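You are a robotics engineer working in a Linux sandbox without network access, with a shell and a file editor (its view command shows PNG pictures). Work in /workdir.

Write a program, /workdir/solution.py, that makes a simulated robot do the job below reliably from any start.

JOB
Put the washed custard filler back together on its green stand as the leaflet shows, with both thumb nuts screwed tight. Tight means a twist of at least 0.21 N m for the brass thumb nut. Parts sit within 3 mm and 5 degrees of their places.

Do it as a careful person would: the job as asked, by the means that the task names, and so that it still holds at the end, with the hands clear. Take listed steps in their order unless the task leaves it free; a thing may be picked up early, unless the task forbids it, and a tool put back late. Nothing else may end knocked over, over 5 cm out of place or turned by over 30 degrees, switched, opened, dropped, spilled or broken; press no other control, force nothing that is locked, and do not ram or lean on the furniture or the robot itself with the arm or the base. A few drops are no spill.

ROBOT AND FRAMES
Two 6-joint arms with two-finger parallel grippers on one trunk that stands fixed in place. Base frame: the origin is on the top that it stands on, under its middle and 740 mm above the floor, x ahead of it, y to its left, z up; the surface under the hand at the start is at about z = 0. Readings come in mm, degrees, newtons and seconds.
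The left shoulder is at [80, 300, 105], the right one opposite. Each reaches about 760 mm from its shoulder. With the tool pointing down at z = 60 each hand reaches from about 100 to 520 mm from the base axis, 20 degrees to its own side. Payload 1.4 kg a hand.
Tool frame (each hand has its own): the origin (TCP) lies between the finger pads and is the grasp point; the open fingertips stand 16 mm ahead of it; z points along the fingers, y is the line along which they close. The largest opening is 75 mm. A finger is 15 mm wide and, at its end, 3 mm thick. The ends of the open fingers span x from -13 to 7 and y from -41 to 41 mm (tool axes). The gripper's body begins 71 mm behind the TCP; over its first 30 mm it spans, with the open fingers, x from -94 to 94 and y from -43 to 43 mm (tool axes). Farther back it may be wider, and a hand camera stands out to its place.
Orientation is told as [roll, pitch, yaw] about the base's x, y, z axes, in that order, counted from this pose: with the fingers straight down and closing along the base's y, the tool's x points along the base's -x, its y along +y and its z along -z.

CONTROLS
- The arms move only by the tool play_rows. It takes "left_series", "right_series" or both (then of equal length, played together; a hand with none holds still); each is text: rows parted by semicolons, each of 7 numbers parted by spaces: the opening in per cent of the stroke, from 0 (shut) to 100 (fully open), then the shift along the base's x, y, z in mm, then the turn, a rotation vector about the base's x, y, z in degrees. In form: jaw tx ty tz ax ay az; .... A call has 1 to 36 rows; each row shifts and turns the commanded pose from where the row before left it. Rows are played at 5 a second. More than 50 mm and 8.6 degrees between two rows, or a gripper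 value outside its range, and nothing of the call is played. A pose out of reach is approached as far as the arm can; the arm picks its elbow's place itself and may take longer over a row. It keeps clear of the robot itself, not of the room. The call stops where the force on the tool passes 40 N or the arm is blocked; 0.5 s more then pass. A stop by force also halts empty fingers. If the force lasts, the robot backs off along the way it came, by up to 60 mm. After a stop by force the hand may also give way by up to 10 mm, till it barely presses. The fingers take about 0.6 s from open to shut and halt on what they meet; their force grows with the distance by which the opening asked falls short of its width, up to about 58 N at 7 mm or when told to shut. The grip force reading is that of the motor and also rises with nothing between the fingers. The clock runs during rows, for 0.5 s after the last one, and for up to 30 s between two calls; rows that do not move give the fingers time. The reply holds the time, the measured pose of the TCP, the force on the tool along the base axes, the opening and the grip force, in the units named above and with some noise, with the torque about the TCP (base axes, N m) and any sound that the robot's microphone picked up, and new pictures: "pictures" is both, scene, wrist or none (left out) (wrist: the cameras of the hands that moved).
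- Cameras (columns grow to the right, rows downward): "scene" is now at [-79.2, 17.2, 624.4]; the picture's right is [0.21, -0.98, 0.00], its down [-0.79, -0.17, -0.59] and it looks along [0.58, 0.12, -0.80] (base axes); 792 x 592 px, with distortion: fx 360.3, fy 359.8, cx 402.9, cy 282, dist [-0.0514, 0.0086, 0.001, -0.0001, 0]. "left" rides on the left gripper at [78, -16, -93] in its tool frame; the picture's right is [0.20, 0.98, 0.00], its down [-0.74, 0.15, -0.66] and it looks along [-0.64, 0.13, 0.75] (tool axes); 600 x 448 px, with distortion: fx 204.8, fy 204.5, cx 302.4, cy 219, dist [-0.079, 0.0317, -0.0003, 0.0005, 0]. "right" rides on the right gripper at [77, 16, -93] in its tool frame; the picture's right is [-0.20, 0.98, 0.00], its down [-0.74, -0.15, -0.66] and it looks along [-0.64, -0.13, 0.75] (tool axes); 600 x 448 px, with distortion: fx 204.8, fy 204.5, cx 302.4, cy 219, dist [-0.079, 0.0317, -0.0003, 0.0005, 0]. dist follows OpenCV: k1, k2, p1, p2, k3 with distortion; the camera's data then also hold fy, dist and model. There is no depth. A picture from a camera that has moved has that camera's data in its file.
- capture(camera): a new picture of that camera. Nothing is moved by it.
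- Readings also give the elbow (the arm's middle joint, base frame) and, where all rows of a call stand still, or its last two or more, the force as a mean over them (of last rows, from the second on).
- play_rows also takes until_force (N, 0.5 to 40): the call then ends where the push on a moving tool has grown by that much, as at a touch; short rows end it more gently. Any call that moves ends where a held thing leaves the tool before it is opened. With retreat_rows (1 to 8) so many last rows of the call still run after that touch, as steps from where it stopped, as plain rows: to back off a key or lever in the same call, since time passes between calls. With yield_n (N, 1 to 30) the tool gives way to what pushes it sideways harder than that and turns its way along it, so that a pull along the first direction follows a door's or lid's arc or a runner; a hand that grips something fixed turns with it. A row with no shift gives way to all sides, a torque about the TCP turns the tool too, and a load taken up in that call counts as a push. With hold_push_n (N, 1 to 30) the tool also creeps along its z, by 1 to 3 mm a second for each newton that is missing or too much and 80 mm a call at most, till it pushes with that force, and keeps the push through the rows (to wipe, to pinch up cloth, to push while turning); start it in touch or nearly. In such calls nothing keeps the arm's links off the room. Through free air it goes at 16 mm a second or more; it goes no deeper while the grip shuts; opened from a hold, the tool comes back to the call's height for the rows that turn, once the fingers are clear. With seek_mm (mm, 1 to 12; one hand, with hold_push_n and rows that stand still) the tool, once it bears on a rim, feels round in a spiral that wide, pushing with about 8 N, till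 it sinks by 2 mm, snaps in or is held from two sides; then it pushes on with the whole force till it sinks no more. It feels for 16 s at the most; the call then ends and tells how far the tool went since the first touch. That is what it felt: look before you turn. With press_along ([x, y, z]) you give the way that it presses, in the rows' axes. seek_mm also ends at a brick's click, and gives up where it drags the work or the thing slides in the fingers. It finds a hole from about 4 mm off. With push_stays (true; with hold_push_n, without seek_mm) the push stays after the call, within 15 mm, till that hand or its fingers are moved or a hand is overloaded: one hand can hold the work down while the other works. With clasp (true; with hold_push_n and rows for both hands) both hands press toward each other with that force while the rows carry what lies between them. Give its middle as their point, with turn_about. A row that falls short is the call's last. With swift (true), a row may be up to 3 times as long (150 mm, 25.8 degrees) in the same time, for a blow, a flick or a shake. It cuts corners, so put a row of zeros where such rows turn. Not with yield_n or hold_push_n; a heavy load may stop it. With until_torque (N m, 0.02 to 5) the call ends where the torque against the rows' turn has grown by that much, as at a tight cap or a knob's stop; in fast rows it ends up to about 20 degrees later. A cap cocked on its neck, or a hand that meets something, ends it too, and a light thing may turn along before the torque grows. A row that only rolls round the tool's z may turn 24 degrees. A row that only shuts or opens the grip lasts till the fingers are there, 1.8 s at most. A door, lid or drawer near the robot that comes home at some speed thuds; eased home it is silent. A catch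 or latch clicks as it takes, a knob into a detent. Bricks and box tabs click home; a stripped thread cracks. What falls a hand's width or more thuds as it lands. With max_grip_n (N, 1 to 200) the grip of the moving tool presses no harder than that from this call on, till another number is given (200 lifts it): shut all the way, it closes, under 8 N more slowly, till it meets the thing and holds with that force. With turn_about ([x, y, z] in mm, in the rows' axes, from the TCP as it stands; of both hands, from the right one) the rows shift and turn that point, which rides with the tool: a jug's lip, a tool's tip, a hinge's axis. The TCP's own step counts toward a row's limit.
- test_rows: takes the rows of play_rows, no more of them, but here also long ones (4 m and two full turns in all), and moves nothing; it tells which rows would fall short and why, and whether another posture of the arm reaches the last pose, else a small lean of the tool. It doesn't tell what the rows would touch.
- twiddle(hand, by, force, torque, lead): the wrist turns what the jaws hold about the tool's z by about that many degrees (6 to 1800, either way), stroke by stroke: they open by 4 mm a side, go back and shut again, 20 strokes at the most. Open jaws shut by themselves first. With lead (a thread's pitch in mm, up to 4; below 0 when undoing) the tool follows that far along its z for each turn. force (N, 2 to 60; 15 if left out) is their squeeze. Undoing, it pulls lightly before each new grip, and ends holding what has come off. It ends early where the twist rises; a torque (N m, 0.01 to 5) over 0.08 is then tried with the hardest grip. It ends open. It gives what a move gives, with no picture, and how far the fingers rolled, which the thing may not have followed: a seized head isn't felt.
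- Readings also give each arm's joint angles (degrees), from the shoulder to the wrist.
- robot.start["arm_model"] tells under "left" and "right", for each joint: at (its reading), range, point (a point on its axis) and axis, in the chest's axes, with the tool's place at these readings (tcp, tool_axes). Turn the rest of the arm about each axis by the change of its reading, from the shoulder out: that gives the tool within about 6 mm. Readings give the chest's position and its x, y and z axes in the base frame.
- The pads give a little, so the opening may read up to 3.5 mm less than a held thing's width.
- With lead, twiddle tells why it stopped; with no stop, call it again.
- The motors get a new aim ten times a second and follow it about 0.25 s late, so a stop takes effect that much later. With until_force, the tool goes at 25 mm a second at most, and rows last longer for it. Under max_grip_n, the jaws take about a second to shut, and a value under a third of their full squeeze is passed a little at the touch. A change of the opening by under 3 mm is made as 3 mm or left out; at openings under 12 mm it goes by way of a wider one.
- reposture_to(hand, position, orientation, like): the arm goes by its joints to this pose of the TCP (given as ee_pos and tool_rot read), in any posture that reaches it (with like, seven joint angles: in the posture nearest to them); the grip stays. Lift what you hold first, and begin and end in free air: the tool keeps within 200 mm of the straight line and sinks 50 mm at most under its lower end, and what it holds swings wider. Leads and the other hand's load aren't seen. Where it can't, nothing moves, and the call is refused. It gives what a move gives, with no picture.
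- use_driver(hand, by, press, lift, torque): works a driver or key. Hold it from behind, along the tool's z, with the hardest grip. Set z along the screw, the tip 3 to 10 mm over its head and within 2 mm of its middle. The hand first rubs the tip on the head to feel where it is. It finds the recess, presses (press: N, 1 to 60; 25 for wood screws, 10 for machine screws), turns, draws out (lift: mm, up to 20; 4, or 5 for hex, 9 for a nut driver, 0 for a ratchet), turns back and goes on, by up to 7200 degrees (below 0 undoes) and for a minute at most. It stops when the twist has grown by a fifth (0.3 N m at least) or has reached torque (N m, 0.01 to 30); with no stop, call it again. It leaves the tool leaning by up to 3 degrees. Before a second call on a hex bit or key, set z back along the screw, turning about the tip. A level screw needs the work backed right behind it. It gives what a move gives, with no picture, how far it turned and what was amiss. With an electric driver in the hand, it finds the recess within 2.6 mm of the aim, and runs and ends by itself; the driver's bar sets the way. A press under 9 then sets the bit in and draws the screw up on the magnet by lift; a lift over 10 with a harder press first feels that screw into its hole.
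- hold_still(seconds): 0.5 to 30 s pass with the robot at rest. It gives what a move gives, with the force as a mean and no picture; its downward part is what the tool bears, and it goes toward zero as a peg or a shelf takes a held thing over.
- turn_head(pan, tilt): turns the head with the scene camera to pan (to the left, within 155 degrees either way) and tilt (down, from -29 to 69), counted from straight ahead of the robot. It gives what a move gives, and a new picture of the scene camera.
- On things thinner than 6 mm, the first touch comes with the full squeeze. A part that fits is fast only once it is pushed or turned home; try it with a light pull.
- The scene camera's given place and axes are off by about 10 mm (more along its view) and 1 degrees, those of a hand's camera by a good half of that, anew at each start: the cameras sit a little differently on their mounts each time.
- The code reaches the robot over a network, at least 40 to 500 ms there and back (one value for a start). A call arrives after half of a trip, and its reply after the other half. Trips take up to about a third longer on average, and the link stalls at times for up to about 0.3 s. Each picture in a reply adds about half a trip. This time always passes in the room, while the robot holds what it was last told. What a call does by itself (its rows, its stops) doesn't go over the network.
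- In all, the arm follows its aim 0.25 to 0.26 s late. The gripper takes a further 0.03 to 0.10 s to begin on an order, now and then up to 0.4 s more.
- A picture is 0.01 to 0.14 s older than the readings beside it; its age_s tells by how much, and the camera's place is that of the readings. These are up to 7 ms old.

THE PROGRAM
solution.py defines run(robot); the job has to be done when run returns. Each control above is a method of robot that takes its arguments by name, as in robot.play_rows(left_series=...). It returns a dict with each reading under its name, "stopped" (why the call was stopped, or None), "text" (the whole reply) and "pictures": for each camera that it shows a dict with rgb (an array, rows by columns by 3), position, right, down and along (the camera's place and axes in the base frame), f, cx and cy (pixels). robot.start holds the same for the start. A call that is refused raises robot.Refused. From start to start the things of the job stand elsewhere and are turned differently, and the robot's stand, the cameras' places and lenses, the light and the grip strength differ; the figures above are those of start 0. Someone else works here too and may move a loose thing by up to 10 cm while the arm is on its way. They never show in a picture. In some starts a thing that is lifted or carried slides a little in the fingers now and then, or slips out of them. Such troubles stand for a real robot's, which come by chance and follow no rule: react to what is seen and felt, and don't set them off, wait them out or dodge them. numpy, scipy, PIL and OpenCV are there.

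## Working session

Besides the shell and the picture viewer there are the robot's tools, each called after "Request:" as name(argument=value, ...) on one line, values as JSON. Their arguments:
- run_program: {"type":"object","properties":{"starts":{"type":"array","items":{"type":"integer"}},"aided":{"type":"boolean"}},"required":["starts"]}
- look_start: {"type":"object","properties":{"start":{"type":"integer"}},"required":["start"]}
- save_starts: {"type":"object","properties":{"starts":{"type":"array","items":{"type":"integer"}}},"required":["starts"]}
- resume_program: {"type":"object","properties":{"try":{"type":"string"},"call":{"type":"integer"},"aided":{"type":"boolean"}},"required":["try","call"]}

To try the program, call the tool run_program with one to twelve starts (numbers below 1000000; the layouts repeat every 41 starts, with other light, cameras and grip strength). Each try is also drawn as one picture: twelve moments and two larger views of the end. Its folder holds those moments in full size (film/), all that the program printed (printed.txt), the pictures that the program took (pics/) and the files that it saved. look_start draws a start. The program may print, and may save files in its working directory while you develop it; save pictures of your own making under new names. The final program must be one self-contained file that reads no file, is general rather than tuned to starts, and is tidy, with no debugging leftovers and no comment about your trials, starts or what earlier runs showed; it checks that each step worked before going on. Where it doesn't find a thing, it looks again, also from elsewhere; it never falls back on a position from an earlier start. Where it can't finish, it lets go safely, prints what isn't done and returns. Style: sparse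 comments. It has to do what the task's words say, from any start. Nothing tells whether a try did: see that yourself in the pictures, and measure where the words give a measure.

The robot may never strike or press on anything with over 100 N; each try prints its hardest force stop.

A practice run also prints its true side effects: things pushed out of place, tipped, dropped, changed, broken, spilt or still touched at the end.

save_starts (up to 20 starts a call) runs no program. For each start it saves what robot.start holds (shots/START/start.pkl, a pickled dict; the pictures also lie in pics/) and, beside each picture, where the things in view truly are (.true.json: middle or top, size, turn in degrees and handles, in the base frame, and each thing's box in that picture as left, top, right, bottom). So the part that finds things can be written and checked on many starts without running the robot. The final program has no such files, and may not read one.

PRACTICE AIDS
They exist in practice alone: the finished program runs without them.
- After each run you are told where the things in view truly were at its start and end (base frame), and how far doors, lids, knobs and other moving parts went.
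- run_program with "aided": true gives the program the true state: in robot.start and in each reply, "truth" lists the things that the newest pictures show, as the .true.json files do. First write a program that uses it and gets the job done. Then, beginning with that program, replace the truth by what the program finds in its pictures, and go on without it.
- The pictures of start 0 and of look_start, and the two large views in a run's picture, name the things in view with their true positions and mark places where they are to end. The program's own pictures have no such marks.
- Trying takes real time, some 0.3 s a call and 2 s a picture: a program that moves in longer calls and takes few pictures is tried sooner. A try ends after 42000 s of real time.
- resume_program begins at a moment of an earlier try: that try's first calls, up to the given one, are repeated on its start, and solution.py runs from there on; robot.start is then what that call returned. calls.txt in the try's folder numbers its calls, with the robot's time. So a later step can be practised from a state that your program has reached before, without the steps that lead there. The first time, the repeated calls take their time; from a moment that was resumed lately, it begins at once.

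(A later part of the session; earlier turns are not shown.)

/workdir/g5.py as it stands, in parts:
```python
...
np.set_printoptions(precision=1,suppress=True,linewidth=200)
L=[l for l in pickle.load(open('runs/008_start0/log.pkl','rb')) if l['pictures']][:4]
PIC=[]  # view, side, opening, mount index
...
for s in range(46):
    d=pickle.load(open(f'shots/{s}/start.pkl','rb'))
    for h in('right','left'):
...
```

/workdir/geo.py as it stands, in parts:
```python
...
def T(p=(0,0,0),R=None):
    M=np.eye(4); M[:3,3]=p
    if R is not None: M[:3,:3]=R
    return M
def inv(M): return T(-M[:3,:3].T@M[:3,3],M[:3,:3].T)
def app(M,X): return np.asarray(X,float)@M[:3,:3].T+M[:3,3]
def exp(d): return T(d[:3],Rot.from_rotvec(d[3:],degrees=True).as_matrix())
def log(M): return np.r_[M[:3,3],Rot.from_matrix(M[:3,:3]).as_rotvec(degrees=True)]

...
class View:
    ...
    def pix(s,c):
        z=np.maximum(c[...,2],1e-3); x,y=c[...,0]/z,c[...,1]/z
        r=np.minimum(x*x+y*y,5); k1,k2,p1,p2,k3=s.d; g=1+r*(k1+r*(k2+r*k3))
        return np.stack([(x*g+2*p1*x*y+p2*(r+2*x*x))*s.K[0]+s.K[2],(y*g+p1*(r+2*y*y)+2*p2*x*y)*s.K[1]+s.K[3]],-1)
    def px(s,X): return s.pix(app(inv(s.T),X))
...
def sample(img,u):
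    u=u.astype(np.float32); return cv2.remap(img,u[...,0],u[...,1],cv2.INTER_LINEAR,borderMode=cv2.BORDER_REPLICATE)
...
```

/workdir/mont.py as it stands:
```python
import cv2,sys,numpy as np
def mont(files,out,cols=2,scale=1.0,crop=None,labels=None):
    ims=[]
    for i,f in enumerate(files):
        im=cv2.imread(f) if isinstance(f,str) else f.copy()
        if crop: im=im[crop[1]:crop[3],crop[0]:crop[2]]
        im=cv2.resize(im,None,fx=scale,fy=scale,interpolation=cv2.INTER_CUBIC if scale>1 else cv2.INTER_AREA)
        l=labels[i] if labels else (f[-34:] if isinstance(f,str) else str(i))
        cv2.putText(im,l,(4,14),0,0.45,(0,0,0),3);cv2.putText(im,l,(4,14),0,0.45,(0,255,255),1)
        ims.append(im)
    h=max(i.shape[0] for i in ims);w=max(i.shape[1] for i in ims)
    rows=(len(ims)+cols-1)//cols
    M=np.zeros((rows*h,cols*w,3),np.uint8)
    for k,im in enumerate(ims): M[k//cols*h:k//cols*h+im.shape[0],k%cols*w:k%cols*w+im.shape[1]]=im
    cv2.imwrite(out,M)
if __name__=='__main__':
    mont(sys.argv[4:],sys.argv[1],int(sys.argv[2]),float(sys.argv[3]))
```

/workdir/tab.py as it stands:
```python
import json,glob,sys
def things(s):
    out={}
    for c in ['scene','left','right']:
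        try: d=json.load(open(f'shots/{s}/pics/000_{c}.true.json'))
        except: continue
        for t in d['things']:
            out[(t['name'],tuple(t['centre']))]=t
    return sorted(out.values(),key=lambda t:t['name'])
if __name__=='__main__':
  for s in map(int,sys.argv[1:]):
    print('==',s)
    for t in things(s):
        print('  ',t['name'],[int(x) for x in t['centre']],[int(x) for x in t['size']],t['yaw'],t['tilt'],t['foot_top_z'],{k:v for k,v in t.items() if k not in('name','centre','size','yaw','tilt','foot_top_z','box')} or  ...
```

View /tmp/a.png

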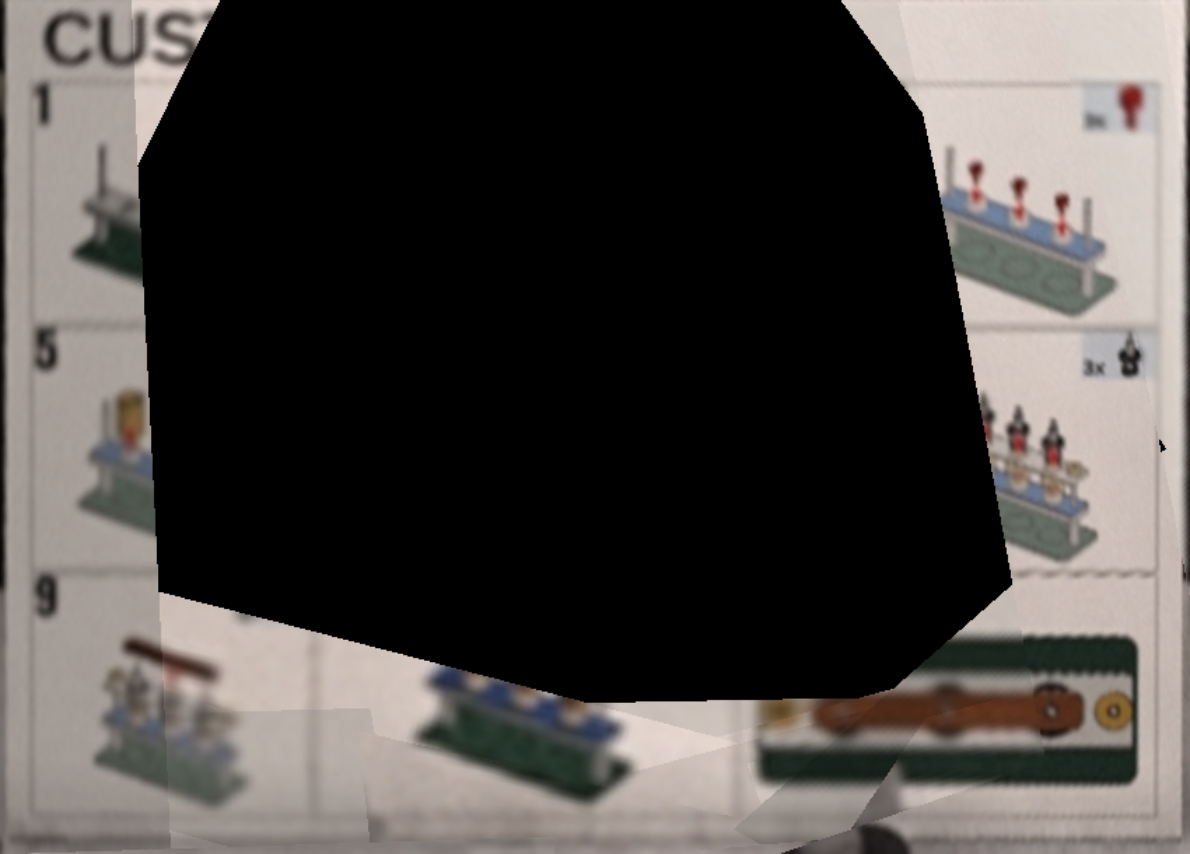

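```bash
cd /workdir && python tab.py 0 && cat > crop2.py <<'E'
from geo import *
def virt(v,X,half,size=300):
    X=np.array(X,float);d=X-v.T[:3,3];D=np.linalg.norm(d);d/=D;r=np.cross(d,[0,0,1]);r/=np.linalg.norm(r);dn=np.cross(d,r)
    g=(np.arange(size)-(size-1)/2)/size*2*half
    P=X+g[None,:,None]*r+g[:,None,None]*dn
    u=v.px(P).astype(np.float32)
    im=cv2.remap(v.rgb,u[...,0],u[...,1],cv2.INTER_CUBIC)
    return View(dict(rgb=im,position=v.T[:3,3],right=r,down=dn,along=d,f=D*size/2/half,cx=(size-1)/2,cy=(size-1)/2))
def best(V,X,n,margin=25):
    o=[]
    for i,v in enumerate(V):
        c=app(inv(v.T),X);u=v.pix(c)
        if c[2]>30 and margin<u[0]<600-margin and margin<u[1]<(185 if 110<u[0]<490 else 420): o.append((c[2],i))
    return [i for _,i in sorted(o)[:n]]
E
cat > /tmp/l.py <<'E'
import sys; sys.path.insert(0,'/workdir')
import pickle
from crop2 import *; from mont import mont
V,meta=pickle.load(open('views0c.pkl','rb'))
ims=[];L=[]
for X,half in[((209,99,26),40),((208,32,31),48),((461,91,44),56),((490,-60,44),56),((245,280,50),25)]:
    for i in best(V,np.array(X,float),5):
        w=virt(V[i],X,half,240);ims.append(w.rgb[...,::-1]);d=V[i].T[:3,3]-X;L.append('%d d%d el%d'%(i,np.linalg.norm(d),np.degrees(np.arcsin(d[2]/np.linalg.norm(d)))))
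mont(ims,'/tmp/a.png',5,1,labels=L)
E
python /tmp/l.py
```

```text
== 0
   amber barrel [355, 473, 31] [43, 43, 62] 30.0 0 [0.0, 62.0] 
   amber barrel [208, 32, 31] [43, 43, 62] 175.0 0 [0.0, 62.0] 
   amber barrel [167, 487, 31] [43, 43, 62] -76.0 0 [0.0, 62.0] 
   black piston [490, -60, 44] [42, 42, 87] -4.0 0 [0.0, 87.0] 
   black piston [452, 250, 44] [42, 42, 87] -57.0 0 [0.0, 87.0] 
   black piston [461, 91, 44] [42, 42, 87] 20.0 0 [0.0, 87.0] 
   blue gasket [255, -260, 18] [272, 52, 4] -90.0 0 [16.0, 20.0] 
   clamp plate [345, -260, 19] [272, 52, 6] -90.0 0 [16.0, 22.0] 
   custard filler stand [315, 50, 84] [280, 110, 168] -90.0 0 [0.0, 168.0] 
   red valve [245, 420, 42] [18, 18, 35] -90.0 0 [24.0, 59.0] 
   red valve [245, 350, 42] [18, 18, 35] -90.0 0 [24.0, 59.0] 
   red valve [245, 280, 42] [18, 18, 35] -90.0 0 [24.0, 59.0] 
   white nozzle [408, 368, 26] [32, 32, 51] 17.0 0 [0.0, 51.0] 
   white nozzle [209, 99, 26] [32, 32, 51] -172.0 0 [0.0, 51.0] 
   white nozzle [131, 104, 26] [32, 32, 51] -152.0 0 [0.0, 51.0] 
   wooden push bar [460, -266, 21] [200, 28, 18] 52.0 9 [-1.0, 44.0] 
```

View /tmp/a.png

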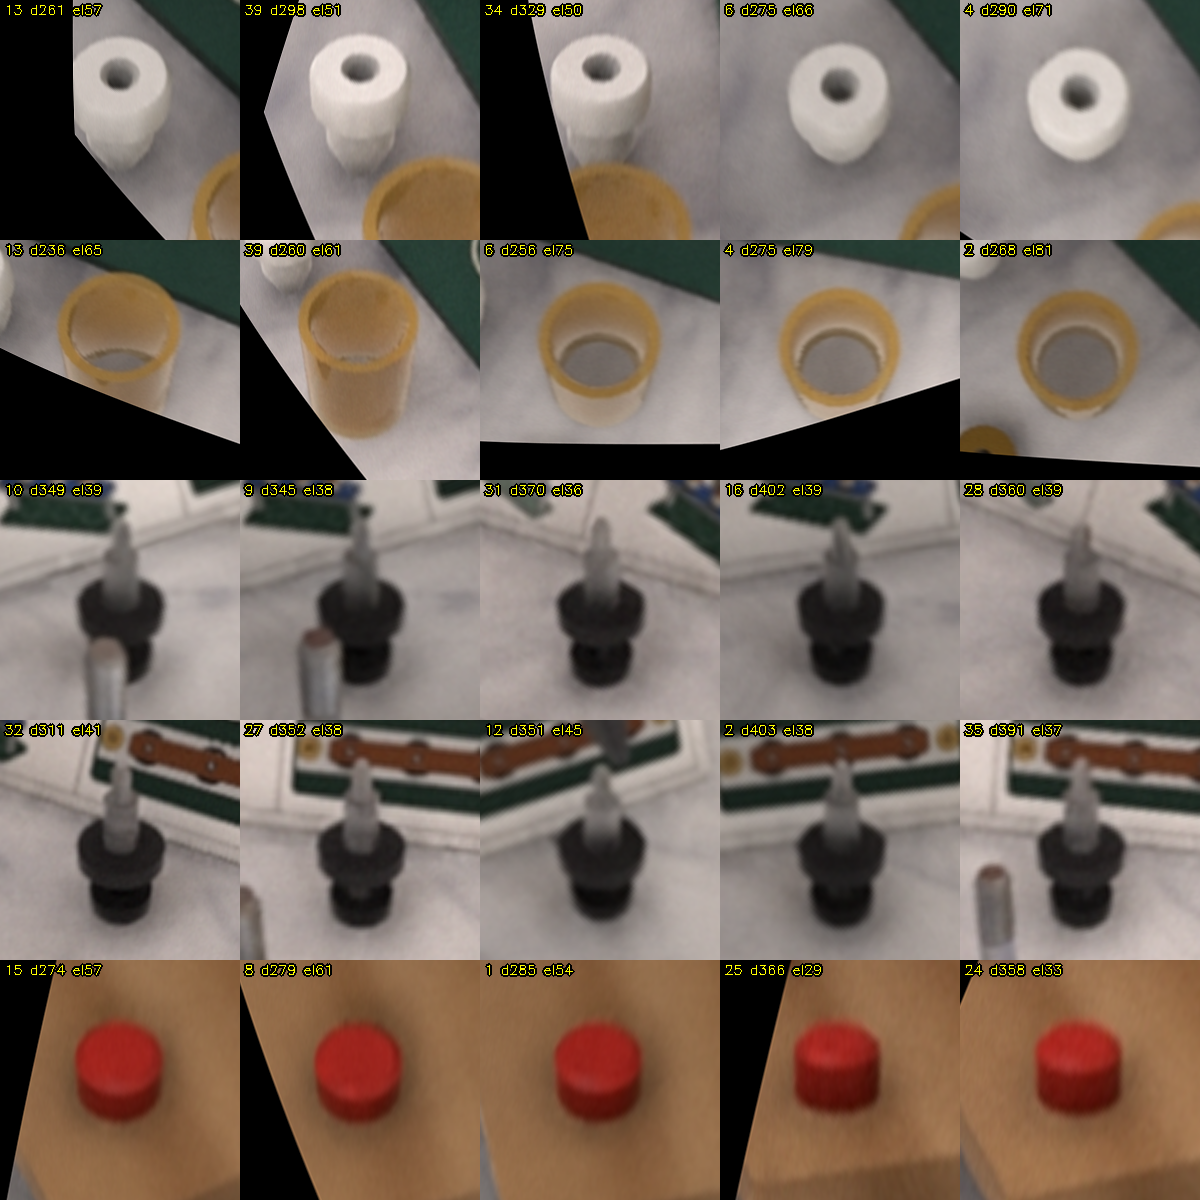

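```bash
cd /workdir && python -c "
from mont import mont
mont([f'shots/{s}/pics/000_scene.png' for s in (1,3,8,10,13,19,22,27,31,36,40,44)],'/tmp/a.png',3,.62)"
```

```text
(no output)
```

View /tmp/a.png

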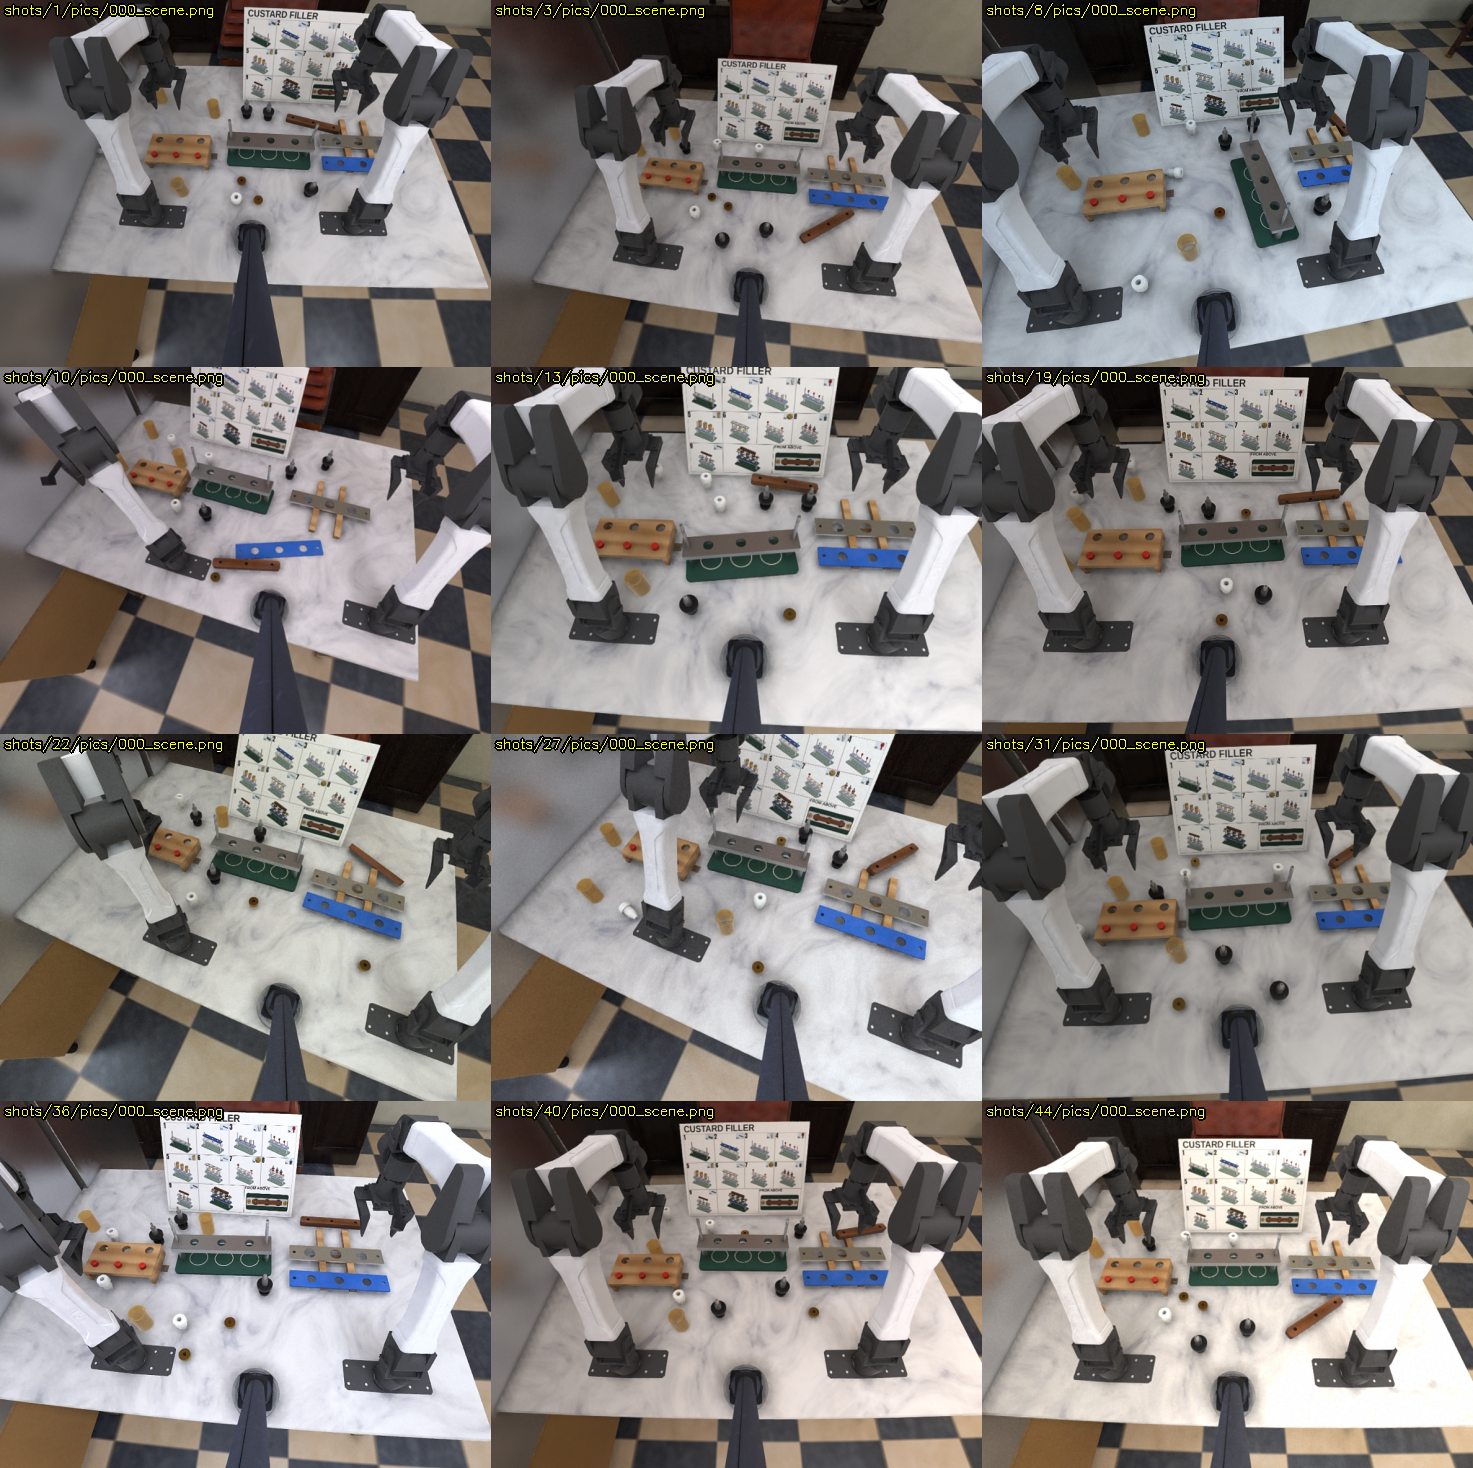

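```bash
cd /workdir && cat > /tmp/l.py <<'E'
import sys; sys.path.insert(0,'/workdir')
import pickle
from geo import *; from mont import mont; from tab import things
ims=[];L=[]
for s in (1,8,10,36):
    d=pickle.load(open(f'shots/{s}/start.pkl','rb'));v=View(d['pictures']['scene'])
    t=things(s);pl=[x for x in t if x['name']=='clamp plate'][0]['centre'];dx,dy=pl[0]-345,pl[1]+260
    g=np.mgrid[0:420,0:660].astype(float)*2.5
    P=np.stack([850-g[0]+dx,950-g[1]+dy,0*g[0]],-1);u=v.px(P).astype(np.float32)
    im=cv2.remap(v.rgb[...,::-1].copy(),u[...,0],u[...,1],cv2.INTER_LINEAR)
    for x in range(-200,851,100): cv2.putText(im,str(x),(0,int((850-x)/2.5)+4),0,.35,(0,255,0));im[int((850-x)/2.5)%420,::4]=(0,255,0)
    for y in range(-700,951,100): cv2.putText(im,str(y),(int((950-y)/2.5)-10,415),0,.35,(0,255,0));im[::4,int((950-y)/2.5)%660]=(0,255,0)
    ims.append(im);L.append(f'{s} {dx} {dy}')
mont(ims,'/tmp/a.png',2,1,labels=L)
for s in range(41):
    t=things(s);pl=[x for x in t if x['name']=='clamp plate'];va=[x['centre'][:2] for x in t if x['name']=='red valve']
    if pl: pl=pl[0]['centre'];print(s,(int(pl[0]-345),int(pl[1]+260)),np.array(va)[:1]-[pl[0]-345,pl[1]+260] if va else '',end='; ')
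E
python /tmp/l.py
```

```text
0 (0, 0) [[245. 420.]]; 1 (0, -100) [[245. 420.]]; 2 (50, 50) [[245. 420.]]; 3 (50, -50) [[245. 420.]]; 4 (50, -150) [[245. 420.]]; 5 (50, -150) [[245. 420.]]; 6 (50, 150) [[245. 420.]]; 7 (0, 200) [[245. 420.]]; 8 (50, -150) [[245. 420.]]; 9 (0, -100) [[245. 420.]]; 10 (50, 150) [[245. 420.]]; 11 (50, -50) [[245. 420.]]; 12 (50, 150) [[245. 420.]]; 13 (0, -50) [[245. 420.]]; 14 (50, 50) [[245. 420.]]; 15 (50, 50) [[245. 420.]]; 16 (50, 150) [[245. 420.]]; 17 (50, -150) [[245. 420.]]; 18 (50, 50) [[245. 420.]]; 19 (0, -100) [[245. 420.]]; 20 (50, -50) [[245. 420.]]; 21 (50, -50) [[245. 420.]]; 22 (50, 150) [[245. 420.]]; 23 (50, -150) [[245. 420.]]; 24 (50, -50) [[245. 420.]]; 25 (50, 150) [[245. 420.]]; 26 (0, -100) [[245. 420.]]; 27 (0, 100) [[245. 420.]]; 28 (0, 200) [[245. 420.]]; 29 (50, -50) [[245. 420.]]; 30 (0, -50) [[245. 420.]]; 31 (0, -100) [[245. 420.]]; 32 (50, -150) [[245. 420.]]; 33 (50, -50) [[245. 420.]]; 34 (50, 150) [[245. 420.]]; 35 (50, 50) [[245. 420.]]; 36 (50, 50) [[245. 420.]]; 37 (50, -50) [[245. 420.]]; 38 (50, 50) [[245. 420.]]; 39 (0, 200) [[245. 420.]]; 40 (50, -50) [[245. 420.]]; 
```

View /tmp/a.png

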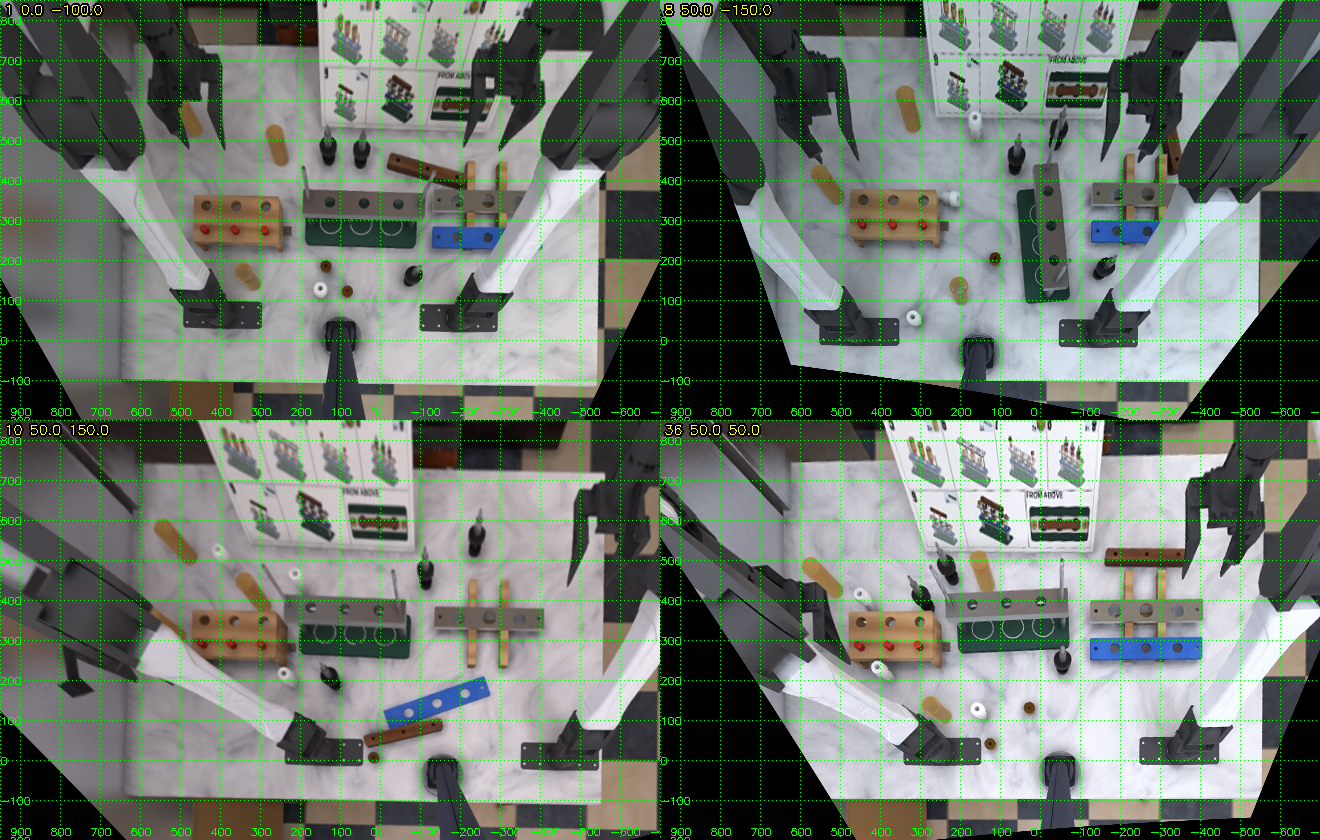

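```bash
cd /workdir
cat > /tmp/l.py <<'E'
import sys; sys.path.insert(0,'/workdir')
import pickle,json
from geo import *
import matplotlib; matplotlib.use('Agg'); import matplotlib.pyplot as plt
E
python /tmp/l.py 2>&1 | tail -1
cat > /tmp/l.py <<'E'
import sys; sys.path.insert(0,'/workdir')
import pickle,json
from geo import *
np.set_printoptions(precision=2,suppress=True,linewidth=200)
# chroma histogram over all scene pictures, table area only
H=np.zeros((3,300,300))
for s in range(41):
    d=pickle.load(open(f'shots/{s}/start.pkl','rb'));v=View(d['pictures']['scene'])
    g=np.mgrid[100:520:2,-380:560:2].astype(float);u=v.px(np.stack([g[0],g[1],0*g[0]],-1));I=sample(v.img,u).reshape(-1,3)
    L=np.log(I+6);m=(np.ptp(L,axis=1)<.25)&(L[:,1]>np.percentile(L[:,1],40));w=np.median(L[m],0);L-=w
    a,b,c=L[:,0]-L[:,1],L[:,2]-L[:,1],L[:,1]
    H[0]+=np.histogram2d(b,a,300,[[-1.5,1.5],[-1.3,1.7]])[0];H[1]+=np.histogram2d(c,a,300,[[-2.5,.5],[-1.3,1.7]])[0];H[2]+=np.histogram2d(c,b,300,[[-2.5,.5],[-1.5,1.5]])[0]
    if s<12:print(np.exp(w).round(),end=' ')
ims=[]
for k,(y0,x0) in enumerate([(-1.5,-1.3),(-2.5,-1.3),(-2.5,-1.5)]):
    im=cv2.applyColorMap(np.uint8(np.clip(np.log1p(H[k])*40,0,255)),cv2.COLORMAP_TURBO);im=cv2.resize(im,None,fx=1.6,fy=1.6)
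    for t in np.arange(-2.5,2,.5):
        cv2.putText(im,'%.1f'%t,(0,int((t-y0)*160)+4),0,.4,(255,255,255));cv2.putText(im,'%.1f'%t,(int((t-x0)*160)-10,475),0,.4,(255,255,255))
        if 0<=(t-y0)*160<480:im[int((t-y0)*160),::5]=255
        if 0<=(t-x0)*160<480:im[::5,int((t-x0)*160)]=255
    ims.append(im)
cv2.imwrite('/tmp/a.png',np.hstack(ims))
E
python /tmp/l.py
```

```text
ModuleNotFoundError: No module named 'matplotlib'
[175. 168. 166.] [163. 160. 162.] [174. 166. 161.] [158. 154. 154.] [169. 169. 163.] [211. 200. 198.] [162. 159. 154.] [170. 160. 157.] [161. 169. 178.] [190. 181. 175.] [190. 182. 187.] [186. 179. 176.] 
```

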